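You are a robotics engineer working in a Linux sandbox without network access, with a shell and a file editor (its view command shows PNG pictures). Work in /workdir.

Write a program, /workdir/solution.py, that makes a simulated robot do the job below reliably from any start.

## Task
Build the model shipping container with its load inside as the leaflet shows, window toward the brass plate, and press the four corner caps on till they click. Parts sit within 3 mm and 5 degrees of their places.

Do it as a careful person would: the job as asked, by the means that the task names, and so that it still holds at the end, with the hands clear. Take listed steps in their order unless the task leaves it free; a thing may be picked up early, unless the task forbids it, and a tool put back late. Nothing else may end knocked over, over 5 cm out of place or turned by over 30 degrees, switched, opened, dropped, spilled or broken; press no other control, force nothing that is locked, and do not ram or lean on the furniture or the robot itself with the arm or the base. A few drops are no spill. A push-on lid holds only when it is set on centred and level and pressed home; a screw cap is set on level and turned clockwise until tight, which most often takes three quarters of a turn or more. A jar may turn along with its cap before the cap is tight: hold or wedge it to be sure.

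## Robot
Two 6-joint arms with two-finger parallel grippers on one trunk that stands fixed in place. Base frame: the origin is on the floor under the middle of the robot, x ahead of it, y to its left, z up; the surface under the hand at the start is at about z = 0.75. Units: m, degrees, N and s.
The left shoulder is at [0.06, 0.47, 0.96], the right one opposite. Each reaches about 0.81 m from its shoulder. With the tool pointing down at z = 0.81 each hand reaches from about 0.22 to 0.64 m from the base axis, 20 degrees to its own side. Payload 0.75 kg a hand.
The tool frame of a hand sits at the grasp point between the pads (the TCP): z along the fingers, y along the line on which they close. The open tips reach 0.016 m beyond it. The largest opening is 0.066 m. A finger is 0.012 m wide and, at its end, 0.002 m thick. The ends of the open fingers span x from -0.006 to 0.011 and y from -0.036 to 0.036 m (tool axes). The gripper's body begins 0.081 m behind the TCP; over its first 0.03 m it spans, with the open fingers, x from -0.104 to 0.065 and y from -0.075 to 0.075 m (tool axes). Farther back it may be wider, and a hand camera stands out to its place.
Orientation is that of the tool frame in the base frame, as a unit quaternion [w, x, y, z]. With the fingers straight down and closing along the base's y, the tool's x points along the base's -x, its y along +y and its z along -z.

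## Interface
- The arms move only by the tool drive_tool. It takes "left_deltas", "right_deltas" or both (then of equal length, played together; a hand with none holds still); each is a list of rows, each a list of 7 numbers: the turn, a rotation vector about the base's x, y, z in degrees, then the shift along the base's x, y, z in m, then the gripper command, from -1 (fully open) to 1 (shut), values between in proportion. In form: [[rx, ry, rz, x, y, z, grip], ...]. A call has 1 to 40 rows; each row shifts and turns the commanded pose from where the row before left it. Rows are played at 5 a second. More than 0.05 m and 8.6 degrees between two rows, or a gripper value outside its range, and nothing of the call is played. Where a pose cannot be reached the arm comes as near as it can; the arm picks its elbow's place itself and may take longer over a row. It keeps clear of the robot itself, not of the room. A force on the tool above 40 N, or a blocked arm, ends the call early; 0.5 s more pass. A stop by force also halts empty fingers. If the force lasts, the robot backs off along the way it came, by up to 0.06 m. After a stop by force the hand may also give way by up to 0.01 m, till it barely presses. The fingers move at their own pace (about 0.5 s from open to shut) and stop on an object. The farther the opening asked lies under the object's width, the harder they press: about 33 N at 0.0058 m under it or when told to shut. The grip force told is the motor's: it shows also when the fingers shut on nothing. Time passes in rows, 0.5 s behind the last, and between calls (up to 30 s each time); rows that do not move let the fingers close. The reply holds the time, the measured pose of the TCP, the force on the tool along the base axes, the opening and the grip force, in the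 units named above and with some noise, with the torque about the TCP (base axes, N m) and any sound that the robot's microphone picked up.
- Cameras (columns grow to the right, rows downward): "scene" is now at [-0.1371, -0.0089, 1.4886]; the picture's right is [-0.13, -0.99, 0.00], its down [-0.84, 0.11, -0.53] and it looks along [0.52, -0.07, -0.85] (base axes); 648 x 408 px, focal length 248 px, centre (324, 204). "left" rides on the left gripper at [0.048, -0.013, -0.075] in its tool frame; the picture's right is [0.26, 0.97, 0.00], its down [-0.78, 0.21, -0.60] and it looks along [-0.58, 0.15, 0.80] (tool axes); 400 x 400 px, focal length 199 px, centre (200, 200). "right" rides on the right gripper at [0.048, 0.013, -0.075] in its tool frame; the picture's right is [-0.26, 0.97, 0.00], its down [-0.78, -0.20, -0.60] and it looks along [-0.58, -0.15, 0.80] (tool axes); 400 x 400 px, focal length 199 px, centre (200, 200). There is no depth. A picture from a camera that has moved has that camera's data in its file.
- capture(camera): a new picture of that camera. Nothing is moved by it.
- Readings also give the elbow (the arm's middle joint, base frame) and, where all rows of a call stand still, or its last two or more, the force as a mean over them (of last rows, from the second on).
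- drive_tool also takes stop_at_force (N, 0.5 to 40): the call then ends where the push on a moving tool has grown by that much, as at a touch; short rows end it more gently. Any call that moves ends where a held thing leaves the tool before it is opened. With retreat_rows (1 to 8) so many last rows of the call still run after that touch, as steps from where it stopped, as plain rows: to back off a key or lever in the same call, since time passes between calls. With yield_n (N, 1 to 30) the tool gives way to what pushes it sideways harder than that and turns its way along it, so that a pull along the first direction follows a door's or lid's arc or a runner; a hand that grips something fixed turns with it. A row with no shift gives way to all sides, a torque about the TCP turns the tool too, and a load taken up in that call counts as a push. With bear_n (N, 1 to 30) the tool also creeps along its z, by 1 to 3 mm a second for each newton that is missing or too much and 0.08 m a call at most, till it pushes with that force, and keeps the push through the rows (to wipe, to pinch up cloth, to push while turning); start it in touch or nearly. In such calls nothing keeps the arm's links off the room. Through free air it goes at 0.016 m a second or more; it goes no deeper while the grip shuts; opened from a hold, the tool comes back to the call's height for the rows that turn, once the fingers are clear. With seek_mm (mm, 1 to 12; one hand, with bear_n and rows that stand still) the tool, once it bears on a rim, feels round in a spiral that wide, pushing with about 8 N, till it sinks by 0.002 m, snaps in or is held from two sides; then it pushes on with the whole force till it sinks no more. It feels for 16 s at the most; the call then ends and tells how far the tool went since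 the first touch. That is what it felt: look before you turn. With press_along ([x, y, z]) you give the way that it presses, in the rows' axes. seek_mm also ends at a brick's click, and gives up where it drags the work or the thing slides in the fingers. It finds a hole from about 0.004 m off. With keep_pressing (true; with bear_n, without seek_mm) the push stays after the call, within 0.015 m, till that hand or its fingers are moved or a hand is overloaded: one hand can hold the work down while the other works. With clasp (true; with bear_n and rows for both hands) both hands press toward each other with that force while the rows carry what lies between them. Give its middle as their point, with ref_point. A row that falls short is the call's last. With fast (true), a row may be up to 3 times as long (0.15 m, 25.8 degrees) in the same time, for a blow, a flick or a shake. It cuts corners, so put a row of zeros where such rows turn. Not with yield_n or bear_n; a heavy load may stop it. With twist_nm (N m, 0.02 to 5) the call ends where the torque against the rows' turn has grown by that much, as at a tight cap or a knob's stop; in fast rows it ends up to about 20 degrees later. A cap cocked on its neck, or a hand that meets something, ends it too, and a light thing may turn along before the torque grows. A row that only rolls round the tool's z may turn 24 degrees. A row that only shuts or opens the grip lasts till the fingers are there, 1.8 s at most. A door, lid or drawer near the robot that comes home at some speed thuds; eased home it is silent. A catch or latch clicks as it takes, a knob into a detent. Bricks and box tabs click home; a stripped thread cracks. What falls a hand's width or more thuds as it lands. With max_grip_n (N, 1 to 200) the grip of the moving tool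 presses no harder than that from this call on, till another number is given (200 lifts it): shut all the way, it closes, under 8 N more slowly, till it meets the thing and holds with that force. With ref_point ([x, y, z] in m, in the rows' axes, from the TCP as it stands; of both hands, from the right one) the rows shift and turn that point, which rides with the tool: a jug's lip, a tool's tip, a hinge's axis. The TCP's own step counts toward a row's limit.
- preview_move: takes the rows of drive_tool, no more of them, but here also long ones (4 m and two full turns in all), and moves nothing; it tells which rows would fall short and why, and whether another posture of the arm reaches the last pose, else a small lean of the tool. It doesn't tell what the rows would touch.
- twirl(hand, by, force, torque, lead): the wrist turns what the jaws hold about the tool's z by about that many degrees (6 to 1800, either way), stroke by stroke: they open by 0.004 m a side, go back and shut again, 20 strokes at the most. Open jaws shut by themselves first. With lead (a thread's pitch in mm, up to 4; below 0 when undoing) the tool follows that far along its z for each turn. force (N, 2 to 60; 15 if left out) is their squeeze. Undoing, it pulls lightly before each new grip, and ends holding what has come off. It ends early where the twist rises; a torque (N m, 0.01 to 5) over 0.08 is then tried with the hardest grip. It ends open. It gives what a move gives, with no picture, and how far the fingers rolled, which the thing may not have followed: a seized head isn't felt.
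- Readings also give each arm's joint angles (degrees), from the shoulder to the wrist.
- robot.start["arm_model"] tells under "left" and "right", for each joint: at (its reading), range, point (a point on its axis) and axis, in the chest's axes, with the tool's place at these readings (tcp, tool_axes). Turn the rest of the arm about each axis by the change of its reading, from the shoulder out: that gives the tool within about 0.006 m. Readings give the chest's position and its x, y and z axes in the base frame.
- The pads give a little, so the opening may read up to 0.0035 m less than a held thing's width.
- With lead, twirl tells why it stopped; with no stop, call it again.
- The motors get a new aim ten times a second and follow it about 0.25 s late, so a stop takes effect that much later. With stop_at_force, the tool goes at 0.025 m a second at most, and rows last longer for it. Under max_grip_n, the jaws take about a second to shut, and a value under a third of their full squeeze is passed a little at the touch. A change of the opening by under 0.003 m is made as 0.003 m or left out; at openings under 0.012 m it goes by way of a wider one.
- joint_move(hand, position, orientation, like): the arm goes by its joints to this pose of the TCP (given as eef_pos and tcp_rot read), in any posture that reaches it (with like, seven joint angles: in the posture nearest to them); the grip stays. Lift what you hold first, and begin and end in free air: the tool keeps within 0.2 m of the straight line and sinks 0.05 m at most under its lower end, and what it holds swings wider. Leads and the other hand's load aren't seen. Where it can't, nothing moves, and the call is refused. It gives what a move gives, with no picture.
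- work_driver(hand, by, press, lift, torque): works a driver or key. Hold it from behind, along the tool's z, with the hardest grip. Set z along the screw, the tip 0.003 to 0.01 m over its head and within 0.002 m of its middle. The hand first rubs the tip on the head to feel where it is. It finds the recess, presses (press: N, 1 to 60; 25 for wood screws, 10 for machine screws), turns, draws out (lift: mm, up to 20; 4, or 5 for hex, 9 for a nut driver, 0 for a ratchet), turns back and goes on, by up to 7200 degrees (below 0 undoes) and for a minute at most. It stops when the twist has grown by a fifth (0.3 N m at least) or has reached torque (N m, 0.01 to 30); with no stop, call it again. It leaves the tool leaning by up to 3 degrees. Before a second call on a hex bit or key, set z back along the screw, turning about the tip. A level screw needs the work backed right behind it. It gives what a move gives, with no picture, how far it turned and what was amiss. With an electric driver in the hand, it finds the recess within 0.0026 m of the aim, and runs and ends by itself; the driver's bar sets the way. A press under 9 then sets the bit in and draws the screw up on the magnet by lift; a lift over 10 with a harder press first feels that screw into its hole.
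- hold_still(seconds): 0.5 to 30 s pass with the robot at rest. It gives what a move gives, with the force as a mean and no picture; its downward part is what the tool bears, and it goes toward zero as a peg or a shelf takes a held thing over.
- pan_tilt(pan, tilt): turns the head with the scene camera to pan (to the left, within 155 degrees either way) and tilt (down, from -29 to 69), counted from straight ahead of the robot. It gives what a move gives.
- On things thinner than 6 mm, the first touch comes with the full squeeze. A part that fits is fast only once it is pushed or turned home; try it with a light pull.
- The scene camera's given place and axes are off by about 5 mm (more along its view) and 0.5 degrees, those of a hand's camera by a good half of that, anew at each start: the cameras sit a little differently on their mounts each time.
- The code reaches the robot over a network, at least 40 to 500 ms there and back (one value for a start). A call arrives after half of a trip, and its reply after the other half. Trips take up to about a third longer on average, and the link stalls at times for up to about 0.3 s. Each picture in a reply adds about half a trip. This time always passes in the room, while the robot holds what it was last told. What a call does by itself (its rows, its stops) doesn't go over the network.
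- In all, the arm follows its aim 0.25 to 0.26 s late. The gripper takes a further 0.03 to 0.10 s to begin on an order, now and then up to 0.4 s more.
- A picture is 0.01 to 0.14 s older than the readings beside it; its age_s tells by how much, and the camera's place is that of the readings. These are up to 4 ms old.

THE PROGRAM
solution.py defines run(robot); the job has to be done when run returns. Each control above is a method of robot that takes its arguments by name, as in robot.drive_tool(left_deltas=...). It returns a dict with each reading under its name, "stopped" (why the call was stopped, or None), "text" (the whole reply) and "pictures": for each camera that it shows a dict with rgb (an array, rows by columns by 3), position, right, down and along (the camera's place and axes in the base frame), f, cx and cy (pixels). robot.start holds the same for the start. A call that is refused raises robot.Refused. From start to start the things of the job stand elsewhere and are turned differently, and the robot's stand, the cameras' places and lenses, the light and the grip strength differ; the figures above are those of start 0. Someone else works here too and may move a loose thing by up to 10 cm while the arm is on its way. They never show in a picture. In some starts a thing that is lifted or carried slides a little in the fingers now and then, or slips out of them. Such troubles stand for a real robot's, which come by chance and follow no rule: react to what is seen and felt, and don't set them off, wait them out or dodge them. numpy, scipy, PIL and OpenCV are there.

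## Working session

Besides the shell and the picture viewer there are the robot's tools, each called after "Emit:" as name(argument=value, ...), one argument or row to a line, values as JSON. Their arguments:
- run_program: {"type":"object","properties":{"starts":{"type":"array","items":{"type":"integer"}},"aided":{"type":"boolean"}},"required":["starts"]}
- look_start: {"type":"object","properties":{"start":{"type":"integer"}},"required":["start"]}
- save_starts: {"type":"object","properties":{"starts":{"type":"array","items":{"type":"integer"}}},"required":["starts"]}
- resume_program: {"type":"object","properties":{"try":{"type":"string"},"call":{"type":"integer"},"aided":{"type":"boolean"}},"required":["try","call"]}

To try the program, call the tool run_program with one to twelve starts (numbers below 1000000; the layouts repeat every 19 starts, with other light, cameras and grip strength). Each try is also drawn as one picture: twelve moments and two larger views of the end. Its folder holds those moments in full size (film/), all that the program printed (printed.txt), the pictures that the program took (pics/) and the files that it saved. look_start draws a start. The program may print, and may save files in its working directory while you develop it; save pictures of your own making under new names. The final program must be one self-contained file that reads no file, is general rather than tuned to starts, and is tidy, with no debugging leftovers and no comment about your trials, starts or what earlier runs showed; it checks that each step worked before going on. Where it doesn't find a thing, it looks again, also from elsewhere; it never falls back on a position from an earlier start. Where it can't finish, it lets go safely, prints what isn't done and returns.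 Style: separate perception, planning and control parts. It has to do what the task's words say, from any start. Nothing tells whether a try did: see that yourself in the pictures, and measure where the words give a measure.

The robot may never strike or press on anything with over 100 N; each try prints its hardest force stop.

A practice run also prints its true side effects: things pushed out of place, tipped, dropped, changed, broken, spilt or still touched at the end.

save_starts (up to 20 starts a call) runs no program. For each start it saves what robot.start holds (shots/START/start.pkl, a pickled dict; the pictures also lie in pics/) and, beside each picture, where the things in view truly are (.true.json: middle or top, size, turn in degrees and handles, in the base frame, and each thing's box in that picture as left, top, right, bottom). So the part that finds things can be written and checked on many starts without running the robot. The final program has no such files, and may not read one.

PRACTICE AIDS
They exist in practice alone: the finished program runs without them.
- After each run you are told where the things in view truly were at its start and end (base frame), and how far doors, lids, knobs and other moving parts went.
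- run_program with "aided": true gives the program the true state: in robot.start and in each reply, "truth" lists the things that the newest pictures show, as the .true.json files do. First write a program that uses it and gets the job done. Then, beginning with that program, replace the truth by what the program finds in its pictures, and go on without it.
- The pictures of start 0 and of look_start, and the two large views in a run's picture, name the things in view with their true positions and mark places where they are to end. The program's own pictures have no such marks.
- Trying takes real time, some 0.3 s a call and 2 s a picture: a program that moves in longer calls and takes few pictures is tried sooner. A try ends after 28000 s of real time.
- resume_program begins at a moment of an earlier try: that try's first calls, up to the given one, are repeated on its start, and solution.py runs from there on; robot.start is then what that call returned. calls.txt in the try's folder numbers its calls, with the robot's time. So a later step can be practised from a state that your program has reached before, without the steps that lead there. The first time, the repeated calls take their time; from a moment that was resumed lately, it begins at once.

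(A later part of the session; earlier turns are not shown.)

```bash
cd /workdir && cat src/30_arm.py src/40_belief.py
```

```text
# ======================================================================================
# Geometry: the arms
# ======================================================================================

SIDES = {"left": 1, "right": -1}
UPPER_ARM, FOREARM, WRIST_TO_TOOL = np.array([0.06, 0, 0.3]), 0.3, 0.2
JOINT_RANGE = np.array([[-60, -60, 30, -150, 15, -170], [100, 67, 165, 150, 122, 170]]) * DEG
CAMERA_MOUNT = {"left": pose((0.0482, -0.0127, -0.0744), rot(np.array([-31.15, -23.95, 72.45]) * DEG)),
                "right": pose((0.0482, 0.0127, -0.0744), rot(np.array([-25.69, -33.38, 100.81]) * DEG))}
WIDEST = 66 * MM
PADS = np.array([3, 0, 10]) * MM
# Sections through a finger along the tool's z: height, span in x and thickness, in millimetres.
FINGER = np.array([(16, -2, 8.5, 2), (-10, -8, 14, 8), (-44, -15, 23, 17), (-56, -17, 31, 20), (-72, -18, 28, 20)])


def about(axis, angles):
    """Rotation matrices about one of the three axes."""
    result = np.zeros(np.shape(angles) + (3, 3))
    b, c = (axis + 1) % 3, (axis + 2) % 3
    result[..., axis, axis] = 1
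    result[..., b, b] = result[..., c, c] = np.cos(angles)
    result[..., c, b] = np.sin(angles)
    result[..., b, c] = -np.sin(angles)
    return result


class Chain:
    """The links of one arm, from the shoulder to the tool."""

    def __init__(self, side):
        self.side = side
        self.shoulder = np.array([0.06, 0.47 * side, 0.96])

    def forward(self, joints):
        """The tool's pose, and a point on each joint's axis with that axis."""
        upper = about(2, -self.side * joints[0]) @ about(1, joints[1])
        fore = upper @ about(1, joints[2] - np.pi / 2)
        bend = fore @ about(0, -self.side * joints[3]) @ about(1, joints[4])
        hand = bend @ about(0, -self.side * joints[5]) @ about(1, np.pi / 2)
        elbow = self.shoulder + upper @ UPPER_ARM
        wrist = elbow + FOREARM * fore[:, 0]
        points = np.array([self.shoulder, self.shoulder, elbow, wrist, wrist, wrist])
        axes = np.array([-self.side * Z, upper[:, 1], upper[:, 1], -self.side * fore[:, 0], bend[:, 1],
                         -self.side * bend[:, 0]])
        return pose(wrist + WRIST_TO_TOOL * hand[:, 2], hand), points, axes

    def tool(self, joints):
        return self.forward(joints)[0]

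    def jacobian(self, joints):
        """How each joint turns the tool and shifts the TCP, along the base's axes."""
        tool, points, axes = self.forward(joints)
        return np.c_[axes, np.cross(axes, tool[:3, 3] - points)].T

    def fit(self, joints, tool):
        """The joint angles that agree best with two rounded readings: of the joints and of the tool's pose."""
        first, weights = self.tool(joints), np.array([1, 1, 1, 17, 17, 17])
        error = np.r_[rot_vector(tool @ inverse(first)), (tool - first)[:3, 3]] * weights
        rows = self.jacobian(joints) * weights[:, None]
        return joints + np.linalg.solve(rows.T @ rows + np.eye(6), rows.T @ error)

    def solve(self, tools):
        """The joint angles for one or many tool poses, with the elbow up; a straight arm if too far."""
        wrist = tools[..., :3, 3] - WRIST_TO_TOOL * tools[..., :3, 2] - self.shoulder
        reach, upper, offset = norm(wrist, -1), norm(UPPER_ARM), np.arctan2(UPPER_ARM[2], UPPER_ARM[0])
        azimuth = np.arctan2(wrist[..., 1], wrist[..., 0])
        lift = np.arccos(np.clip((upper ** 2 + reach ** 2 - FOREARM ** 2) / (2 * upper * reach), -1, 1))
        fold = np.arccos(np.clip((reach ** 2 - upper ** 2 - FOREARM ** 2) / (2 * upper * FOREARM), -1, 1))
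        shoulder, elbow = offset - np.arcsin(wrist[..., 2] / reach) - lift, fold + np.pi / 2 - offset
        fore = about(2, azimuth) @ about(1, shoulder + elbow - np.pi / 2)
        rest = np.swapaxes(fore, -1, -2) @ tools[..., :3, :3] @ about(1, -np.pi / 2)
        return np.stack([-self.side * azimuth, shoulder, elbow,
                         -self.side * np.arctan2(rest[..., 1, 0], -rest[..., 2, 0]),
                         np.arccos(np.clip(rest[..., 0, 0], -1, 1)),
                         -self.side * np.arctan2(rest[..., 0, 1], rest[..., 0, 2])], -1)


def finger_corners(opening):
    """The corners of each of the two fingers, in the tool's frame."""
    corners = np.array([(x, y, z) for z, *span, thickness in FINGER for x in span for y in (0, thickness)]) * MM
    return [(corners + Y * opening / 2) * (1, sign, 1) for sign in (1, -1)]


@functools.lru_cache(maxsize=None)
def gripper_shape(opening):
    """The gripper as the other arm meets and sees it, at an opening in whole millimetres."""
    fingers = [block(half, thickness / 2, low, high, x, sign * (opening + thickness) / 2) for sign in (-1, 1)
               for half, x, thickness, low, high in ((7, 3, 5, 3, 16), (11, 3, 8, -10, 3), (15, 4, 13, -27, -10))]
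    body = [block(22, opening / 2 + 19, -70, -27, 5), block(20, 75, -105, -70, 2), block(86, 28, -130, -70, -18)]
    return Shape(fingers + body, [(0, 0, 42, -240, -105)])


FOREARM_SHAPE = Shape(cylinders=[(0, 0, 38, 0, 330)])


# ======================================================================================
# Perception: one Kalman filter over the arms' errors, the cameras' mounts and all things
# ======================================================================================

def spread(tilt, yaw, across, up):
    """Standard deviations for the six entries of a twist, from degrees and millimetres."""
    return np.array([tilt * DEG, tilt * DEG, yaw * DEG, across * MM, across * MM, up * MM])


class Frame:
    """A pose relative to a parent frame (None is the base), with its six entries in the filter."""

    def __init__(self, parent, local):
        self.parent, self.local, self.slot = parent, local, None

    @property
    def pose(self):
        return self.local if self.parent is None else self.parent.pose @ self.local

    def jacobian(self, size):
        """How the filter's entries move this frame, as a twist in the base frame."""
        result = np.zeros((6, size)) if self.parent is None else self.parent.jacobian(size)
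        result[:, self.slot] += adjoint(self.pose)
        return result

    def state(self):
        return self.local

    def correct(self, start, change):
        self.local = nudge(start, change)


class Thing(Frame):
    """A thing that is measured. worth: how well the pictures bore it out when it was found.

    sure: whether its place is known well. missed: how many pictures in a row have failed to show it there.
    width: how far apart the fingers are that hold it.
    """

    def __init__(self, kind, local):
        super().__init__(None, local)
        self.kind, self.shape, self.solid = kind, kind.shape, kind.solid
        self.worth, self.sure, self.missed, self.width = 0.0, False, 0, kind.width

    @property
    def middle(self):
        return apply(self.pose, self.shape.middle)


class Fixture:
    """Something in the way that is not measured."""

    def __init__(self, shape, place):
        self.shape, self.solid, self.pose = shape, shape, place


class Linkage:
    """Where an arm's links put the tool, given the readings and the errors of its joints and base."""

    def __init__(self, chain):
        self.chain, self.joints, self.errors, self.slot = chain, np.zeros(6), np.zeros(9), None

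    @property
    def pose(self):
        return self.pose_at(self.joints)

    def pose_at(self, joints):
        return shifted(self.chain.tool(joints + self.errors[:6]), self.errors[6:])

    def joints_for(self, tools):
        tools = np.array(tools)
        tools[..., :3, 3] -= self.errors[6:]
        return self.chain.solve(tools) - self.errors[:6]

    def jacobian(self, size):
        _, points, axes = self.chain.forward(self.joints + self.errors[:6])
        result = np.zeros((6, size))
        result[:, self.slot] = np.c_[np.c_[axes, np.cross(points + self.errors[6:], axes)].T, np.eye(6)[:, 3:]]
        return result

    def state(self):
        return self.errors

    def correct(self, start, change):
        self.errors = start + change


class Hand(Frame):
    """The true tool frame: the linkage's, but for a small error that changes with the posture."""

    WOBBLE = spread(0.1, 0.1, 0.3, 0.3)

    def __init__(self, name):
        super().__init__(Linkage(Chain(SIDES[name])), np.eye(4))
        self.name, self.opening = name, WIDEST
        self.camera = Frame(self, CAMERA_MOUNT[name])

    def pose_at(self, joints):
        return self.parent.pose_at(joints) @ self.local

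    def joints_for(self, tools):
        return self.parent.joints_for(tools @ inverse(self.local))

    def limbs(self):
        elbow, wrist = self.parent.chain.forward(self.parent.joints + self.parent.errors[:6])[1][2:4]
        return [Fixture(gripper_shape(round(self.opening / MM)), self.pose),
                Fixture(FOREARM_SHAPE, pose(wrist, turn_onto(Z, elbow - wrist)))]


class Belief:
    """What is known of the robot and the things, and how well."""

    def __init__(self):
        self.cov, self.members, self.things, self.fixtures = np.zeros((0, 0)), [], [], []
        self.table_sides = np.array([[-1.0, 0, 0.25]])
        self.hands = {name: Hand(name) for name in SIDES}
        for hand in self.hands.values():
            self.enter(hand.parent, np.r_[np.array([1.3, 0.6, 0.6, 2.6, 1.8, 2.6]) * DEG, [1.2 * MM] * 3])
            self.enter(hand, hand.WOBBLE)
            self.enter(hand.camera, spread(0.35, 0.35, 2.5, 3))

    def enter(self, member, sigmas):
        size = len(self.cov)
        member.slot = slice(size, size + len(sigmas))
        self.cov = np.pad(self.cov, (0, len(sigmas)))
        self.members.append(member)
        self.reset(member, sigmas)
        return member

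    def add(self, kind, place, sigmas):
        self.things.append(self.enter(Thing(kind, place), sigmas))
        return self.things[-1]

    def remove(self, thing):
        self.things.remove(thing)
        self.members.remove(thing)
        self.cov = np.delete(np.delete(self.cov, thing.slot, 0), thing.slot, 1)
        for member in self.members:
            if member.slot.start > thing.slot.start:
                member.slot = slice(member.slot.start - 6, member.slot.stop - 6)

    def save(self):
        return self.cov.copy(), list(self.things), [(member, member.state()) for member in self.members]

    def restore(self, saved):
        """Takes back the measurements made and the things added since the state was saved."""
        self.cov, self.things, self.members = saved[0].copy(), list(saved[1]), [member for member, _ in saved[2]]
        for member, state in saved[2]:
            member.correct(state, np.zeros(member.slot.stop - member.slot.start))

    @contextlib.contextmanager
    def trial(self):
        saved = self.save()
        yield
        self.restore(saved)

    def all(self, kind):
        return [thing for thing in self.things if thing.kind is kind]

    def other(self, hand):
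        return next(other for other in self.hands.values() if other is not hand)

    def held(self, hand):
        return next((thing for thing in self.things if thing.parent is hand), None)

    def bodies(self, hand=None):
        """All things and fixtures, and the arm that this hand may meet."""
        return self.things + self.fixtures + (self.other(hand).limbs() if hand else [])

    def table_room(self, points):
        """How far inside the table's edge each point lies."""
        return -(points[:, :2] @ self.table_sides[:, :2].T + self.table_sides[:, 2]).max(1)

    def reset(self, member, sigmas):
        self.cov[member.slot] = self.cov[:, member.slot] = 0
        self.loosen(member, sigmas)

    def loosen(self, member, sigmas, axes=None):
        """Adds doubt along the member's own axes, or along those of a pose in the base frame."""
        root = np.diag(sigmas) if axes is None else adjoint(inverse(member.pose) @ axes) * sigmas
        self.cov[member.slot, member.slot] += root @ root.T

    def put(self, thing, parent, place, sigmas):
        """Takes the thing to be at that place in the base frame, riding on the parent."""
        thing.parent, thing.local = parent, place if parent is None else inverse(parent.pose) @ place
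        self.reset(thing, sigmas)

    def reframe(self, thing, step):
        """Turns the frame of a thing by one of the turns that leave it looking the same."""
        change = np.eye(len(self.cov))
        change[thing.slot, thing.slot] = adjoint(inverse(step))
        thing.local, self.cov = thing.local @ step, change @ self.cov @ change.T

    def read(self, hand, joints, opening):
        """Takes new readings of an arm; the farther it went, the less is known of its wobble."""
        kept = np.exp(-norm((joints - hand.parent.joints) * [5, 5, 4, 2, 2, 1.5]))
        hand.parent.joints, hand.opening = joints, opening
        hand.local = blend(np.eye(4), hand.local, kept)
        self.cov[hand.slot] *= kept
        self.cov[:, hand.slot] *= kept
        self.loosen(hand, hand.WOBBLE * np.sqrt(1 - kept ** 2))

    def relation(self, frame, other):
        """How the filter's entries move the frame against another, as a twist along its own axes."""
        size = len(self.cov)
        return adjoint(inverse(frame.pose)) @ (frame.jacobian(size) - (other.jacobian(size) if other else 0))

    def doubt(self, frame, other):
        rows = self.relation(frame, other)
        return rows @ self.cov @ rows.T

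    def update(self, camera, measure, rounds, hints=()):
        """An iterated update. measure(round) gives (thing, information, pull) against the camera.

        Hints are (thing, twist) pairs: where a search found things, for the first round to start from.
        """
        starts, change = [member.state() for member in self.members], np.zeros(len(self.cov))
        shrink = 0
        for step in range(-1 if hints else 0, rounds):
            firm = np.diag(spread(0.3, 0.3, 0.3, 0.3) ** -2)
            found = [(thing, firm, firm @ twist) for thing, twist in hints] if step < 0 else measure(step)
            if not found:
                break
            rows = np.vstack([self.relation(thing, camera) for thing, _, _ in found])
            information = block_diag(*[item[1] for item in found])
            pull = np.concatenate([item[2] for item in found]) + information @ rows @ change
            reach = self.cov @ rows.T
            gain = reach @ np.linalg.inv(np.eye(len(rows)) + information @ rows @ reach)
            change, shrink = gain @ pull, gain @ information @ reach.T
            for member, start in zip(self.members, starts):
                member.correct(start, change[member.slot])
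        self.cov = self.cov - shrink
        self.cov = (self.cov + self.cov.T) / 2

    def pin(self, thing, place, sigmas, against=None):
        """Takes it as measured that the thing is at that place, with these errors along the base's axes."""
        axes = block_diag(place[:3, :3], place[:3, :3])
        information = axes.T @ np.diag(sigmas ** -2.0) @ axes
        self.update(against, lambda step: [(thing, information, information @ twist_between(thing.pose, place))], 2)
```

```bash
cd /workdir && cat src/50_picture.py src/55_search.py
```

```text
# ======================================================================================
# Perception: pictures
# ======================================================================================

def convex_hides(corners, eye, points, margin):
    """Whether the hull of the corners, grown by the margin, lies between the eye and each point."""
    planes = ConvexHull(corners).equations
    height, slope = planes[:, :3] @ eye + planes[:, 3] - margin, (points - eye) @ planes[:, :3].T
    crossing = -height / np.where(np.abs(slope) < 1e-12, 1e-12, slope)
    enter = np.where(slope < 0, crossing, 0).max(1)
    return np.where(slope >= 0, crossing, 1).min(1).clip(max=1) > np.maximum(enter, 0)


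def shrunk(image, size):
    return cv2.erode(image, np.ones((size, size), np.uint8), borderValue=0)


class Picture:
    """One picture with the frame of its camera, its edges and its colours."""

    # For each colour: the middle and the spread of log(red/green), log(blue/green) and log(brightness),
    # all counted from those of the table top.
    COLOURS = {
        "table": ((0, 0.03, 0), (0.05, 0.08, 0.55)),
        "wood": ((0.19, -0.25, -0.2), (0.05, 0.1, 0.5)),
        "plinth": ((0.17, -0.05, -0.8), (0.15, 0.15, 0.45)),
        "green": ((-0.75, -0.4, -0.5), (0.3, 0.2, 0.8)),
        "red": ((1.15, 0, -0.2), (0.3, 0.18, 0.7)),
        "orange": ((0.7, -0.7, 0.05), (0.2, 0.35, 0.3)),
        "blue": ((-0.28, 0.55, -0.7), (0.25, 0.17, 0.8)),
        "sky": ((-0.16, 0.25, 0), (0.09, 0.07, 0.45)),
        "white": ((0.01, 0.11, 0.1), (0.04, 0.045, 0.35)),
        "ivory": ((0.09, 0.03, -0.1), (0.045, 0.06, 0.45)),
        "yellow": ((0.22, -1.2, -0.1), (0.12, 0.45, 0.8)),
    }

    def __init__(self, data, camera, hand=None):
        self.rgb, self.camera, self.hand = np.asarray(data["rgb"], np.uint8), camera, hand
        self.focal, self.centre = data["f"], np.array([data["cx"], data["cy"]]) - 0.55
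        self.size = np.array(self.rgb.shape[1::-1])
        self.fingers, self.cache, self.white, self.mount = [], {}, None, np.eye(4)
        self.pose, self.free = camera.pose, shrunk(np.ones(self.rgb.shape[:2], np.uint8), 7)
        if hand:
            self.joints, self.opening = hand.parent.joints, hand.opening
            self.mask_fingers()

    def mask_fingers(self):
        """Marks what the fingers hide, anew whenever the camera's mount is known better."""
        if self.hand and norm(self.mount[:3, 3] - self.camera.local[:3, 3]) > 0.5 * MM:
            self.mount, self.cache = self.camera.local, {}
            self.fingers = [apply(inverse(self.mount), corners) for corners in finger_corners(self.opening)]
            free = np.ones(self.rgb.shape[:2], np.uint8)
            for corners in self.fingers:
                cv2.fillConvexPoly(free, cv2.convexHull(np.int32(self.pixels(corners).clip(-9000, 9000))), 0)
            self.free = shrunk(free, 7)

    def pixels(self, seen):
        """The pixels of points given in the camera's frame."""
        return self.focal * seen[..., :2] / np.maximum(seen[..., 2:], 2 * MM) + self.centre

    def project(self, points):
        return self.pixels(apply(inverse(self.pose), points))

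    def covers(self, middles, radius):
        """Whether balls of that radius reach into the picture, near enough to be made out."""
        seen = apply(inverse(self.pose), middles)
        inside = (np.abs(seen[:, :2]) < seen[:, 2:] * self.size / 2 / self.focal + radius).all(1)
        return inside & (norm(seen, 1) < (0.45 + radius if self.hand else 2))

    def lookup(self, image, points):
        """An image's values at the pixels of these points of the base frame, and whether each is in view."""
        column, row = np.int32(self.project(points) + 0.5).clip(0, self.size - 1).T
        return image[row, column], self.free[row, column]

    def shows(self, points):
        return self.covers(points, 0) * self.lookup(self.free, points)[1].astype(float)

    def cached(self, key, make):
        """An image that is made once and kept in whole hundredths."""
        if key not in self.cache:
            self.cache[key] = np.int8(np.rint(100 * make()).clip(-127, 127))
        return self.cache[key]

    @functools.lru_cache(maxsize=2)
    def smooth(self):
        return cv2.GaussianBlur(np.float32(self.rgb) / 255, (0, 0), 0.6)

    @functools.lru_cache(maxsize=2)
    def tints(self):
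        logs = np.log(self.smooth() + 0.02)
        return np.dstack([logs[..., 0] - logs[..., 1], logs[..., 2] - logs[..., 1],
                          np.maximum(np.maximum(logs[..., 0], logs[..., 1]), logs[..., 2])])

    def table_tint(self):
        """The tint of the table top: the commonest pale colour where the table should be."""
        grid = np.mgrid[0.28:0.62:0.008, -0.45:0.45:0.008, TABLE:TABLE + 1].reshape(3, -1).T
        tints, seen = self.lookup(self.tints(), grid)
        tints = tints[(seen > 0) & (np.abs(tints[:, :2] + 0.08) < 0.25).all(1) & (tints[:, 2] > -1.3)]
        if len(tints) < 60:
            return None
        near = cKDTree(tints[:, :2]).query_ball_point(tints[::5, :2], 0.03)
        return np.median(tints[max(near, key=len)], 0)

    def colour(self, name):
        """How well each pixel fits the colour, from 0 to 100."""
        def make():
            middle, width = np.float32(self.COLOURS[name])
            away = ((self.tints() - np.float32(self.white + middle)) / width) ** 2 @ np.float32([1, 1, 1]) / 3
            return 1 / (1 + away * away * away)
        return self.cached(name, make)

    def ridges(self, blur):
        """Thin edges as doubled directions, so that both senses of an edge add up, blurred by so many pixels."""
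        def thin():
            image = np.sqrt(self.smooth())
            dx, dy = cv2.Sobel(image, -1, 1, 0) / 8, cv2.Sobel(image, -1, 0, 1) / 8
            field = np.dstack([(dy * dy - dx * dx).sum(2), -2 * (dx * dy).sum(2)])
            power = norm(field, 2) + 1e-9
            crest = power / cv2.dilate(power, np.ones((3, 3), np.uint8))
            return field * (crest * self.free / (power + 0.02 ** 2))[..., None]

        def blurred():
            return cv2.GaussianBlur(np.float32(self.cached("thin", thin)), (0, 0), blur) * (0.5 + blur) / 100
        return self.cached(blur, blurred)

    def profiles(self, pixels, normals, reach):
        """How clear the contrast is across edges, in half pixels out to the reach on either side."""
        steps = np.arange(-reach - 1, reach + 1.1, 0.5)
        across = pixels[:, None] + steps[:, None] * normals[:, None]
        colours = 0
        for along in (-1.5, 0, 1.5):
            spots = np.float32(across + along * normals[:, None, ::-1] * (1, -1))
            colours = colours + cv2.remap(self.smooth(), spots, None, cv2.INTER_CUBIC) / 3
        return steps[1:-1], norm(colours[:, 2:] - colours[:, :-2], 2) / (0.02 + 0.06 * colours.mean((1, 2))[:, None])


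def balanced_mean(values, tangents):
    """A mean over edge points in which the long edges do not outvote those that run another way."""
    ways = np.abs(tangents).argmax(1)
    return np.average(values, weights=1 / np.maximum(np.bincount(ways), 50)[ways])


class Trace:
    """The visible edge points of a thing in a picture, and how far from them the picture's edges lie."""

    def __init__(self, picture, thing, others):
        self.picture, self.thing = picture, thing
        place, shape = thing.pose, thing.shape
        eye = apply(inverse(place), picture.pose[:3, 3])
        pixel = max(norm(eye - shape.middle) - shape.radius / 2, 0.05) / picture.focal
        marks, pieces = shape.edges(eye, int(np.clip(round(4 * pixel / shape.STEP), 1, 8)))
        self.points, self.tangents, self.pieces = marks[:, 0], marks[:, 1], pieces
        self.locate()
        self.keep((self.seen[:, 2] > 0.02) & (self.length > 0.2)
                  & (np.abs(self.pixels - picture.size / 2) < picture.size / 2 - 6).all(1))
        self.keep(~shape.hides(eye, self.points))
        for corners in picture.fingers:
            margin = 0.3 * MM if thing.parent is picture.hand else 1.5 * MM
            self.keep(~convex_hides(corners, np.zeros(3), self.seen, margin))
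        for other in others:
            if other is not thing and len(self.points):
                back = inverse(other.pose) @ place
                there, points = apply(back, eye), apply(back, self.points)
                if self.passes(there - other.shape.middle, points - there, other.shape.radius):
                    self.keep(~other.solid.hides(there, points, -0.5 * MM))
        self.crowded = np.zeros(len(self.points))
        self.fit, self.pixel = 0.0, pixel

    @staticmethod
    def passes(start, rays, radius):
        share = (-(rays @ start) / (rays ** 2).sum(1)).clip(0, 1)
        return (norm(start + share[:, None] * rays, 1) < radius + 2 * MM).any()

    def keep(self, chosen):
        for name in ("points", "tangents", "pieces", "seen", "pixels", "normals", "length", "rows"):
            setattr(self, name, getattr(self, name)[chosen])

    def locate(self):
        """Projects the points, and works out how a twist of the thing moves them across their edges."""
        view = inverse(self.picture.pose) @ self.thing.pose
        self.seen = apply(view, self.points)
        depth = np.maximum(self.seen[:, 2:], 2 * MM)
        slopes, along = self.seen[:, :2] / depth, self.tangents @ view[:3, :3].T
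        along = along[:, :2] - slopes * along[:, 2:]
        self.length = norm(along, 1) + 1e-9
        self.pixels = self.picture.pixels(self.seen)
        self.normals = along[:, ::-1] * (-1, 1) / self.length[:, None]
        pull = np.c_[self.normals, -(self.normals * slopes).sum(1)] @ view[:3, :3] * self.picture.focal / depth
        self.rows = np.c_[np.cross(self.points, pull), pull]

    def match(self, reach):
        """The offset to the best edge within reach of each point, and how clear that edge is."""
        steps, clear = self.picture.profiles(self.pixels, self.normals, reach)
        peak = (clear[:, 1:-1] >= clear[:, :-2]) & (clear[:, 1:-1] > clear[:, 2:])
        merit = peak * np.minimum(clear[:, 1:-1], 2) * np.exp(-1.4 * (steps[1:-1] / reach) ** 2)
        best, each = merit.argmax(1) + 1, np.arange(len(merit))
        before, top, after = (clear[each, best + shift] for shift in (-1, 0, 1))
        offsets = steps[best] + 0.25 * np.clip((after - before) / np.maximum(2 * top - before - after, 1e-9), -1, 1)
        return offsets, peak.any(1) * np.clip(1.5 * top - 0.5, 0, 1)

    def measure(self, reach):
        """The information on the thing's twist, and the pull on it. Points of one piece share an error."""
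        self.locate()
        self.offsets, self.clarity = self.match(reach)
        self.hits = self.clarity * (np.abs(self.offsets) < 0.8 + 0.3 * MM / self.pixel)
        self.fit = balanced_mean(self.hits, self.tangents) if self.thing.kind in (PLINTH, BOARD) else self.hits.mean()
        weights = self.clarity / (1 + (self.offsets / (0.3 * reach)) ** 2) ** 2 / 0.4 ** 2
        members = self.pieces == np.unique(self.pieces)[:, None]
        shared = 0.2 ** 2 + (0.12 * MM / self.pixel) ** 2 + 0.8 ** 2 * (members @ self.crowded) / members.sum(1)
        totals = (members * weights) @ np.c_[self.rows, self.offsets]
        both = self.rows.T @ (weights[:, None] * np.c_[self.rows, self.offsets])
        both -= totals[:, :6].T @ (totals / (members @ weights + 1 / shared)[:, None])
        return self.thing, both[:, :6], both[:, 6]


def mark_crowded(traces):
    """Marks points that have a parallel edge so near that the two blur together."""
    pixels, normals = (np.vstack([getattr(trace, name) for trace in traces]) for name in ("pixels", "normals"))
    first, second = cKDTree(pixels).query_pairs(4.0, output_type="ndarray").T
    gap = np.abs(((pixels[first] - pixels[second]) * normals[first]).sum(1))
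    near = (np.abs((normals[first] * normals[second]).sum(1)) > 0.95) & (gap > 0.5) & (gap < 2.8)
    crowded = np.zeros(len(pixels))
    crowded[first[near]] = crowded[second[near]] = 1
    for trace, part in zip(traces, np.split(crowded, np.cumsum([len(trace.points) for trace in traces]))):
        trace.crowded = part


# ======================================================================================
# Perception: searching pictures for the pose of a thing
# ======================================================================================

RANDOM = np.random.default_rng(1)


def judge(picture, kind, poses, blur, count):
    """For each pose, sums of evidence and of weight: edges, colour inside, colour just outside."""
    marks, outline_only = kind.sketches[count]
    points, tangents, first, second = np.float32(marks).transpose(1, 0, 2)
    views = np.float32(inverse(picture.pose) @ poses)
    turns, shifts = views[:, :3, :3].transpose(1, 0, 2).reshape(-1, 3), views[:, :3, 3].T[..., None]
    eyes = -np.einsum("nij,ni->nj", views[:, :3, :3], views[:, :3, 3])
    width, height = picture.size

    def land(local):
        x, y, z = (turns @ np.float32(local).T).reshape(3, len(poses), -1) + shifts
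        near = 1 / np.maximum(z, 0.01)
        x, y = x * near, y * near
        column = (x * picture.focal + float(picture.centre[0] + 0.5)).clip(0, width - 1).astype(np.int32)
        row = (y * picture.focal + float(picture.centre[1] + 0.5)).clip(0, height - 1).astype(np.int32)
        index = row * int(width) + column
        return x, y, near, index, picture.free.take(index) * (z > 0.02)

    fronts = [eyes @ normals.T > (points * normals).sum(1) for normals in (first, second)]
    outline = fronts[0] ^ fronts[1]
    x, y, near, index, free = land(points)
    dx, dy, dz = (turns @ tangents.T).reshape(3, len(poses), -1)
    dx, dy = dx - x * dz, dy - y * dz
    length = np.sqrt(dx * dx + dy * dy) + 1e-6
    weight = (outline | (fronts[0] & ~outline_only)) * free * near
    field = picture.ridges(blur).reshape(-1, 2).take(index, 0).astype(np.float32)
    sums = [(weight * (field[..., 0] * (dx * dx - dy * dy) + 2 * field[..., 1] * dx * dy) / length).sum(1) / count,
            (weight * length).sum(1) / count]
    colour = picture.colour(kind.colour)
    for local, chosen in ((kind.filling, 1), (points[::2] + 3 * MM * (first + second)[::2], outline[:, ::2])):
        _, _, near, index, free = land(local)
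        weight = chosen * free * near / len(local)
        sums += [(weight * colour.take(index)).sum(1), weight.sum(1)]
    return np.array(sums)


def merit(pictures, kind, poses, blur, count=60):
    """How well each pose of a thing explains the pictures."""
    sums, middles = np.zeros((6, len(poses))), poses[:, :3] @ np.r_[kind.shape.middle, 1]
    for picture in pictures:
        shown = np.flatnonzero(picture.covers(middles, kind.shape.radius))
        for first in range(0, len(shown), 1500):
            chosen = shown[first:first + 1500]
            sums[:, chosen] += judge(picture, kind, poses[chosen], blur, count)
    edges, inside, outside = sums[::2] / 100 / (sums[1::2] + [[0.4], [0.6], [0.2]])
    return edges + 0.5 * inside - (0 if kind is PALLET else 0.35) * outside


def nudged(start, twists):
    steps = np.tile(np.eye(4), (len(twists), 1, 1))
    steps[:, :3, :3], steps[:, :3, 3] = Rotation.from_rotvec(twists[:, :3]).as_matrix(), twists[:, 3:]
    return start @ steps


def anneal(pictures, kind, start, root, blur, count):
    """The best pose near the start and its merit; root @ root.T is the covariance of the twist to it.

    The steps are measured in pixels and shrink together with the blur of the edges.
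    """
    points = kind.sketches[60][0][:, 0]
    probes = nudged(start, np.vstack([np.zeros(6), 0.01 * root.T]))
    moves = []
    for picture in pictures:
        pixels = np.array([picture.project(apply(probe, points)) for probe in probes])
        shown = picture.lookup(picture.free, apply(start, points))[1] > 0
        moves.append((pixels[1:, shown] - pixels[0, shown]).reshape(6, -1) / 0.01)
    moves = np.hstack(moves)
    squares, directions = np.linalg.eigh(moves @ moves.T / max(moves.shape[1], 1))
    best, steps = np.zeros((1, 6)), np.eye(6)
    levels = [level for level in (6, 4, 2.5) if level <= blur] + [1.6, 1.6, 1, 1, 1]
    for number, level in enumerate(levels):
        noise = RANDOM.standard_normal((count * (1 if number else 3), 6)) @ steps.T
        tries = np.vstack([best, best[np.arange(len(noise)) % len(best)] + noise])
        merits = merit(pictures, kind, nudged(start, tries @ root.T), level, 60 if level > 3 else 200)
        order = np.argsort(0.003 * (tries ** 2).sum(1) - merits)
        best, left = tries[order[:max(3, count // (10 + 3 * number))]], len(levels) - number
        steps = directions / np.sqrt(4 + squares.clip(0) / (level * min(0.5, 0.1 * left)) ** 2)
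    return nudge(start, root @ best[0]), merits[order[0]]


def align(traces, base, root):
    """The twist of a base under which the edges of all these things, which ride on it, best meet the picture's."""
    rows = np.vstack([trace.rows @ adjoint(inverse(trace.thing.pose) @ base.pose) for trace in traces]) @ root
    pixels, normals = (np.vstack([getattr(trace, name) for trace in traces]) for name in ("pixels", "normals"))
    steps, clear = traces[0].picture.profiles(pixels, normals, 30)
    crests = np.float32((clear >= cv2.dilate(clear, np.ones((1, 3)))) * np.clip(1.5 * clear - 0.5, 0, 1))
    best = np.zeros((1, 6))
    for blur, stride, count, kept in (4, 1, 4000, 40), (2, 0.12, 2000, 12), (1.2, 0.04, 600, 1):
        field = np.minimum(2.5 * blur * cv2.GaussianBlur(crests, (0, 1), blur), 1)
        tries = np.vstack([best, best[np.arange(count) % len(best)] + stride * RANDOM.standard_normal((count, 6))])
        columns = np.int32(2 * (tries @ rows.T - steps[0]) + 0.5).clip(0, len(steps) - 1)
        best = tries[np.argsort(0.003 * (tries ** 2).sum(1) - field[np.arange(len(rows)), columns].mean(1))[:kept]]
    return root @ best[0]


def root_of(cov):
    values, vectors = np.linalg.eigh(cov)
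    return vectors * np.sqrt(values.clip(0))


def about_middle(kind, sigmas):
    """A root of the covariance for turns about a thing's middle rather than its origin."""
    return adjoint(pose(kind.shape.middle)) @ np.diag(sigmas)
```

```bash
cd /workdir && cat src/60_sight.py src/65_find.py
```

```text
# How far a held thing may creep or slide, as twists about the middle of the pads.
CREEP = np.array([0.3 * DEG, 1 * DEG, 0.3 * DEG, 0.6 * MM, 0.2 * MM, 0.6 * MM])
SLIDE = np.array([0.5 * DEG, 10 * DEG, 0.5 * DEG, 4 * MM, 0.2 * MM, 4 * MM])


def share_fitting(traces):
    """The share of the traces' points that lie on edges of their pictures, and how many points there are."""
    fits, sizes = np.array([(0, 3)] + [(trace.fit, len(trace.points)) for trace in traces if trace]).T
    return fits @ sizes / sizes.sum(), sizes.sum()


class Sight:
    """Brings pictures into the belief."""

    GOOD, CLEAR = 0.45, 0.62

    def __init__(self, belief):
        self.belief, self.whites, self.bar = belief, {}, self.GOOD

    @contextlib.contextmanager
    def being_strict(self):
        self.bar = self.CLEAR
        yield
        self.bar = self.GOOD

    def picture(self, data, hand=None):
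        if hand:
            camera = hand.camera
        else:
            camera = self.belief.enter(Frame(None, camera_pose(data)), spread(0.6, 0.6, 5, 8))
        picture = Picture(data, camera, hand)
        tints = self.whites.setdefault(hand, [])
        if len(tints) < 5 and picture.table_tint() is not None:
            tints.append(picture.table_tint())
        picture.white = np.median(tints, 0) if tints else np.array([-0.05, -0.15, -0.5])
        return picture

    def place(self, picture):
        """Brings the pose of an earlier picture up to date with what is known of the arm."""
        hand = picture.hand
        picture.mask_fingers()
        picture.pose = hand.parent.pose_at(picture.joints) @ hand.camera.local if hand else picture.camera.pose

    def refine(self, thing, pictures):
        """Fits one thing to these pictures. Gives the share of its visible edges that they show."""
        return share_fitting([self.observe(picture, [thing]).get(thing) for picture in pictures])[0]

    def traces(self, picture, things):
        picture.pose = picture.camera.pose
        near = [thing for thing in things if picture.covers(thing.middle[None], thing.shape.radius)[0]]
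        bodies = self.belief.bodies(picture.hand)
        traces = [Trace(picture, thing, bodies) for thing in near]
        traces = [trace for trace in traces if len(trace.points) >= 6]
        if traces:
            mark_crowded(traces)
        return traces

    def blur_of(self, trace):
        """By how many pixels the trace may be off."""
        doubt = self.belief.doubt(trace.thing, trace.picture.camera)
        return np.sqrt(np.percentile(((trace.rows @ doubt) * trace.rows).sum(1), 85))

    def absorb(self, picture, things, hints=()):
        """Updates the belief by those of the things that fit the picture. Gives the traces of all."""
        belief, traces = self.belief, []
        saved = belief.save()

        def measure(step):
            picture.pose = picture.camera.pose
            if step == 0:
                traces[:] = self.traces(picture, things)
            return [trace.measure((3.0, 2.5, 2.0, 1.5, 1.5)[step]) for trace in traces]

        belief.update(picture.camera, measure, 5, hints)
        picture.pose = picture.camera.pose
        poor = [trace for trace in traces if trace.fit < self.bar]
        if poor or not traces:
            belief.restore(saved)
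            rest = [trace.thing for trace in traces if trace not in poor]
            return poor + (self.absorb(picture, rest, hints) if rest else [])
        return traces

    def seek(self, trace):
        """Searches as far around a thing as it is in doubt, and absorbs it. A wide search is made several times."""
        thing, picture, blur, outcomes = trace.thing, trace.picture, self.blur_of(trace), []
        root = 1.2 * root_of(self.belief.doubt(thing, picture.camera))
        while len(outcomes) < (1 if blur < 6 else 4) and all(fit < 0.9 for fit, _, _ in outcomes):
            with self.belief.trial():
                picture.pose = picture.camera.pose
                place = anneal([picture], thing.kind, thing.pose, root, blur / 1.5, 150 if blur < 6 else 500)[0]
                traces = self.absorb(picture, [thing], [(thing, twist_between(thing.pose, place))])
                outcomes.append((share_fitting(traces)[0], traces, self.belief.save()))
        _, traces, state = max(outcomes, key=lambda outcome: outcome[0])
        self.belief.restore(state)
        return traces

    def reconsider(self, thing, pictures, axes, shift, margin):
        """Fits a thing to the pictures where it is thought to be, or shifted along the axes if that is better.

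        The shift is a pair of twists: how far it may have gone, and how well a search tells where to.
        A shift has to be better by the margin, and by more the less likely it is.
        """
        belief, before, outcomes = self.belief, thing.local, []
        root = adjoint(inverse(thing.pose) @ axes) * shift[0]
        doubt = belief.doubt(thing, thing.parent) + root @ root.T
        for gone in False, True:
            with belief.trial():
                if gone:
                    place = anneal(pictures, thing.kind, thing.pose, root_of(doubt), 6, 400)[0]
                    belief.put(thing, thing.parent, place, np.zeros(6))
                    belief.loosen(thing, shift[1], axes)
                fit = self.refine(thing, pictures)
                worth = fit + merit(pictures, thing.kind, thing.pose[None], 1.6, 200)[0]
                step = twist_between(before, thing.local)
                outcomes.append((worth - gone * margin - 0.015 * step @ np.linalg.solve(doubt, step), fit, belief.save()))
        note("reconsider", thing.kind.name, len(pictures), *[np.array(outcome[:2]) for outcome in outcomes],
             step / spread(1, 1, 1, 1))
        _, fit, state = max(outcomes, key=lambda outcome: outcome[0])
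        belief.restore(state)
        return fit

    def take_some(self, picture, traces):
        """Absorbs the largest of the things, and those that go with it. Gives which these were, and their traces."""
        sure = [trace.thing for trace in traces if self.blur_of(trace) < 1.5]
        largest = max(traces, key=lambda trace: len(trace.points) * trace.thing.shape.radius)
        if largest.thing in sure:
            return sure, self.absorb(picture, sure)
        base = largest.thing.parent if isinstance(largest.thing.parent, Thing) else largest.thing
        group = [trace for trace in traces if base is trace.thing or (base is trace.thing.parent and trace.thing.sure)]
        things = [trace.thing for trace in group]
        if len(group) < 2 or any(thing in sure for thing in things):
            return [largest.thing], self.seek(largest)
        twist = align(group, base, root_of(self.belief.doubt(base, picture.camera)))
        return things, self.absorb(picture, things, [(base, twist)])

    def observe(self, picture, things=None):
        """Absorbs a picture. Gives the trace of each thing that should show in it."""
        hand, done = picture.hand, {}
        picture.mask_fingers()
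        if hand:
            now = hand.parent.joints, hand.opening
            self.belief.read(hand, picture.joints, picture.opening)
        traces = self.traces(picture, self.belief.things if things is None else things)
        while traces:
            taken, results = self.take_some(picture, traces)
            done.update({trace.thing: trace for trace in results})
            traces = self.traces(picture, [trace.thing for trace in traces if trace.thing not in taken])
        if hand:
            self.belief.read(hand, *now)
        return done


def camera_pose(data):
    axes = np.array([data["right"], data["down"], data["along"]], float).T
    return pose(data["position"], Rotation.from_matrix(axes).as_matrix())


# ======================================================================================
# Perception: finding the things
# ======================================================================================

def flat_poses(spots, yaws):
    """Level poses at each of the spots with each of the yaws."""
    poses = np.tile(np.eye(4), (len(spots), len(yaws), 1, 1))
    poses[:, :, :3, :3], poses[:, :, :3, 3] = about(2, np.asarray(yaws, float)), np.asarray(spots)[:, None]
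    return poses.reshape(-1, 4, 4)


def ground(belief, points, skip=None):
    """The height of what lies under each point: the table, a board, the plinth or a broad part."""
    heights = np.full(len(points), TABLE)
    for thing in belief.things:
        if thing.kind in (BOARD, PLINTH, PALLET, BIN, ROOF) and thing is not skip and thing.pose[2, 2] > 0.995:
            local = apply(inverse(thing.pose), points)[:, :2]
            for low, high in [] if isinstance(thing.parent, Hand) else thing.solid.boxes:
                if (high - low)[:2].max() > 10 * MM:
                    under = ((local >= low[:2]) & (local <= high[:2])).all(1)
                    heights = np.maximum(heights, under * (thing.pose[2, 3] + high[2]))
    return heights


def overlap(kind, place, other):
    """Which share of a thing at that place would lie inside the other thing."""
    distances = other.solid.distance(apply(inverse(other.pose) @ place, kind.bulk))
    return np.mean(distances < (other.kind in PARTS) * 1.5 * MM)


class Finder:
    """Searches whole pictures for things that are not yet known."""

    AREA = np.mgrid[0.16:0.72:0.005, -0.7:0.66:0.005, TABLE:TABLE + 1].reshape(3, -1).T
    FAINT = 1.1

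    def __init__(self, sight):
        self.sight, self.belief, self.seats = sight, sight.belief, []

    def area(self, spots=None, radius=0.0):
        """The points of the table, or those within the radius of one of the spots."""
        area = self.AREA[self.belief.table_room(self.AREA) > -5 * MM]
        return area if spots is None else area[cKDTree(spots[:, :2]).query(area[:, :2])[0] < radius]

    def votes(self, pictures, colour, points, radius):
        """How much the pictures show that colour at each point, where no known thing explains it."""
        total, weights = np.zeros(len(points)), np.full(len(points), 0.3)
        for picture in pictures:
            shown = np.flatnonzero(picture.covers(points, 0))
            values, seen = picture.lookup(picture.colour(colour), points[shown])
            weight = seen / norm(points[shown] - picture.pose[:3, 3], 1)
            for alike, share in (True, 0), (False, values / 100):
                claimed = np.zeros_like(picture.free)
                for thing in self.belief.things:
                    if thing.kind in PARTS and alike == (thing.kind.colour == colour) and picture.covers(
                            thing.middle[None], radius)[0]:
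                        outline = cv2.convexHull(np.int32(picture.project(apply(thing.pose, thing.shape.corners))))
                        cv2.fillConvexPoly(claimed, outline.clip(-9000, 9000), 1)
                weight = weight * np.where(picture.lookup(claimed, points[shown])[0], share, 1)
            total[shown] += weight * values / 100
            weights[shown] += weight
        return total / weights

    def outline_table(self, pictures):
        """Takes the table to be the hull of the largest pale patch at its height."""
        rows = len(np.unique(self.AREA[:, 0]))
        pale = np.uint8(self.votes(pictures, "table", self.AREA, 0) > 0.55).reshape(rows, -1)
        labels = cv2.connectedComponents(cv2.morphologyEx(pale, cv2.MORPH_OPEN, np.ones((3, 3))))[1].ravel()
        if labels.any():
            patch = self.AREA[labels == np.bincount(labels)[1:].argmax() + 1]
            boards = [apply(board.pose, BOARD.shape.corners) for board in self.belief.all(BOARD)]
            self.belief.table_sides = ConvexHull(np.vstack([patch] + boards)[:, :2]).equations

    def plinth(self, picture):
        """The likeliest pose of the plinth in a picture, but for a half turn."""
        spots = np.mgrid[0.26:0.7:0.008, -0.34:0.29:0.008, TABLE:TABLE + 1].reshape(3, -1).T
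        poses, blur = flat_poses(spots, np.arange(0, 180, 6) * DEG), 6 if picture.hand else 2.5
        merits, tries = merit([picture], PLINTH, poses, blur), []
        for _ in range(4):
            start = poses[merits.argmax()]
            tries.append(anneal([picture], PLINTH, start, np.diag(spread(0, 3, 5, 0)), blur, 100))
            merits[norm(poses[:, :3, 3] - start[:3, 3], 1) < 15 * MM] = -1
        note("plinth", *[np.r_[worth, place[:2, 3], yaw_of(place) / DEG] for place, worth in tries])
        return max(tries, key=lambda item: item[1])[0]

    def wood_middle(self, scene, centre, side):
        """The middle of the wood that shows on one side of the centre."""
        ahead, aside, _ = (self.AREA - centre).T
        points = self.AREA[(np.abs(ahead) < 0.2) & (0.08 < aside * side) & (aside * side < 0.5)]
        weights = self.votes([scene], "wood", points, 0) ** 2 + 1e-3
        return weights @ points / weights.sum()

    def hints(self, scene, kind, count):
        """A few spots, well apart, where a picture of the whole table shows the colour of that kind."""
        spots, found = self.area(), []
        spots[:, 2] = ground(self.belief, spots) + min(kind.width, kind.height) / 2
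        votes = self.votes([scene], kind.colour, spots, kind.shape.radius)
        while len(found) < count and votes.max() > 0.3:
            found.append(spots[votes.argmax()])
            votes[norm(spots - found[-1], 1) < 80 * MM] = 0
        return np.array(found)

    def guesses(self, pictures, kind, stance, area, count):
        """The likeliest poses in that stance within the area, well apart from each other."""
        radius, found = kind.shape.radius, []
        spots = np.c_[area[:, :2], ground(self.belief, area)]
        if kind is BOARD or kind in WALLS:
            spots[:, 2] = TABLE if kind is BOARD else RACK_FLOOR
        votes = self.votes(pictures, kind.cue[0], spots + apply(stance, Z * kind.cue[1]), radius)
        period = 2 * np.pi / kind.folds if kind.folds else 1e-3
        period = period if stance[2, 2] ** 2 > 0.5 else np.pi if kind.reversible or kind is CAP else 2 * np.pi
        yaws = np.linspace(0, period, int(period * min(radius, 0.12) / (7 * MM)) + 1, endpoint=False)
        likely = (votes > np.clip(0.7 * votes.max(initial=0), 0.05, 0.45)) | (kind is BOARD)
        poses = flat_poses(spots[likely], yaws) @ stance
        merits = merit(pictures, kind, poses, 6 if kind is BOARD else 2.5)
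        middles = poses[:, :3] @ np.r_[kind.shape.middle, 1]
        while len(found) < count and merits.max(initial=0) > 0.2:
            best = merits.argmax()
            clash = any(overlap(kind, poses[best], other) > 0.3 for other in self.belief.things)
            found += [] if clash else [poses[best]]
            merits[norm(middles - middles[best], 1) < (8 * MM if clash else min(0.6 * radius, 20 * MM))] = 0
        return found

    def leanings(self, kind, place):
        """The pose, and one that leans on a board's edge if it lies across one."""
        middle = apply(place, kind.shape.middle)
        for board in self.belief.all(BOARD):
            local = apply(inverse(board.pose), middle)[:2]
            beyond = np.abs(local) - BOARD.shape.high[:2]
            if -8 * MM < beyond.max() < kind.shape.radius < 50 * MM:
                outward = board.pose[:3, beyond.argmax()] * np.sign(local[beyond.argmax()])
                lifted = np.r_[middle[:2], TABLE + 8 * MM + kind.height / 2]
                return [place, pose(lifted, rot(np.cross(Z, outward) * 21 * DEG)) @ shifted(place, -middle)]
        return [place]

    def best_pictures(self, pictures, kind, place, count):
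        points = apply(place, kind.sketches[60][0][:, 0])
        worth = [picture.shows(points).sum() / norm(place[:3, 3] - picture.pose[:3, 3]) for picture in pictures]
        return [pictures[index] for index in np.argsort(worth)[::-1][:count] if worth[index] > 0]

    def candidates(self, pictures, kind, area, count, askew):
        """Poses that fit the pictures, the best first and no two alike, each with its merit."""
        sigmas = spread(0, 2, 6, 0) if kind is BOARD else spread(1, 2, 4, 1) if kind in WALLS else spread(10, 5, 4, 3)
        guesses = [guess for stance in kind.stances for guess in self.guesses(pictures, kind, stance, area, count)]
        tries, kept = [], []
        for guess in guesses + [seat.place for seat in self.seats if seat.kind is kind and not seat.part]:
            chosen = self.best_pictures(pictures, kind, guess, 8 if kind.shape.radius > 0.1 else 4)
            starts = [(start, sigmas, 50) for start in self.leanings(kind, guess)]
            starts += [(shifted(guess, Z * 5 * MM), spread(22, 15, 5, 6), 200)] * askew
            tries += [anneal(chosen, kind, start, about_middle(kind, doubt), 4, size)[0]
                      for start, doubt, size in starts if chosen]
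        merits = merit(pictures, kind, np.array(tries).reshape(-1, 4, 4), 1.6, 200)
        for index in np.argsort(-merits):
            steps = [inverse(place) @ tries[index] for place, _ in kept]
            if not any(norm(apply(step, kind.shape.middle) - kind.shape.middle) < 2.5 * MM and step[2, 2] > 0.99
                       for step in steps):
                kept.append((tries[index], merits[index]))
        return kept

    def enter(self, pictures, kind, place, score):
        """Adds a thing to the belief and fits it to the pictures."""
        thing = self.belief.add(kind, place, spread(0.03, 1, 3, 0.3) if kind is BOARD else spread(2, 2, 1.5, 1.5))
        thing.worth = score + self.sight.refine(thing, self.best_pictures(pictures, kind, place, 6))
        return thing

    def find(self, pictures, kind, wanted, area, askew=False):
        """Adds up to so many things of that kind to the belief, and gives them; if askew, at any tilt."""
        for picture in pictures:
            self.sight.place(picture)
        rated, found, saved = [], [], self.belief.save()
        for place, score in self.candidates(pictures, kind, area, wanted + (9 if kind is BOARD else 3), askew):
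            if len(rated) < 2 * wanted + 4 and self.is_free(kind, place):
                thing = self.enter(pictures, kind, place, score)
                rated.append((thing.worth - 0.08 * (abs(place[2, 2]) < 0.7 or place[2, 2] < 0), place, score))
                self.belief.restore(saved)
        for worth, place, score in sorted(rated, key=lambda item: -item[0]):
            if len(found) < wanted and worth > self.FAINT * (kind is not BOARD) and self.is_free(kind, place):
                found.append(self.enter(pictures, kind, place, score))
                self.settle(found[-1], pictures)
                note("found", kind.name, score, found[-1].worth - score, found[-1].middle, tilt_of(found[-1].pose) / DEG)
        return found

    def is_free(self, kind, place):
        return all(overlap(kind, place, other) < 0.3 for other in self.belief.things)

    def settle(self, thing, pictures):
        """Tells a thing's top from its bottom, and uses that one which is nearly level must rest flat."""
        kind, upended = thing.kind, pose(Z * thing.kind.height, rot(Y * np.pi))
        if kind is BOARD:
            return
        if thing.pose[2, 2] < 0 if kind.reversible else kind is CAP and self.hole_on_top(thing, pictures):
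            self.belief.reframe(thing, upended)
        if not kind.folds and abs(thing.pose[2, 2]) < 0.7:
            self.belief.reframe(thing, turn(Z * np.arctan2(-thing.pose[2, 1], -thing.pose[2, 0])))
        floor = RACK_FLOOR if kind in WALLS else ground(self.belief, thing.middle[None], thing)[0]
        flat = shifted(kind.resting(levelled(thing.pose)), np.r_[thing.middle[:2], floor])
        turned, risen = norm(twist_between(thing.pose, flat)[:3]), abs((thing.pose - flat)[2, 3])
        if turned < (12 if kind is CAP else 6) * DEG and risen < 4 * MM:
            self.belief.pin(thing, flat, spread(1.5 if kind in WALLS else 0.1, 1000, 1000, 0.3))

    @staticmethod
    def hole_on_top(cap, pictures):
        """Whether the dark spot of a cap's hole shows on the end that is taken for its top."""
        evidence = 0
        ring = np.array([rot(Z * angle)[:, 0] for angle in np.arange(6) * np.pi / 3])
        for picture in pictures:
            eye = apply(inverse(cap.pose), picture.pose[:3, 3])
            sign, end = (1, CAP.height * Z) if eye[2] > 0 else (-1, 0 * Z)
            points = apply(cap.pose, end + np.vstack([0 * Z, ring * MM, ring * 5.5 * MM]))
            reds, seen = picture.lookup(picture.smooth()[..., 0], points)
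            if seen.all() and picture.hand:
                evidence += sign * (0.75 - reds[:7].min() / np.median(reds[7:])) * (eye[2] / (eye @ eye)) ** 4
        return evidence > 0

    @staticmethod
    def brass_side(plinth, picture):
        """How strongly a picture says that the brass plate is on the plinth's +y side rather than its -y side."""
        evidence = 0
        for side in -1, 1:
            face = np.array([(x, 66 * side, 6.6) for x in (-30, -15, 0, 15, 30, -115, -100, -85, 85, 100, 115)]) * MM
            sight = apply(inverse(plinth.pose), picture.pose[:3, 3]) - face[2]
            tints, seen = picture.lookup(picture.tints(), apply(plinth.pose, face))
            pixels = 12 * MM * picture.focal * side * sight[1] / (sight @ sight)
            if pixels > 1.5 and seen[:5].sum() > 2 and seen[5:].sum() > 2:
                yellow = tints[:, 0] - tints[:, 1]
                contrast = np.median(yellow[:5][seen[:5] > 0]) - np.median(yellow[5:][seen[5:] > 0])
                evidence += side * np.clip(contrast - 0.3, -0.3, 0.6) * min(pixels, 5)
        return evidence
```

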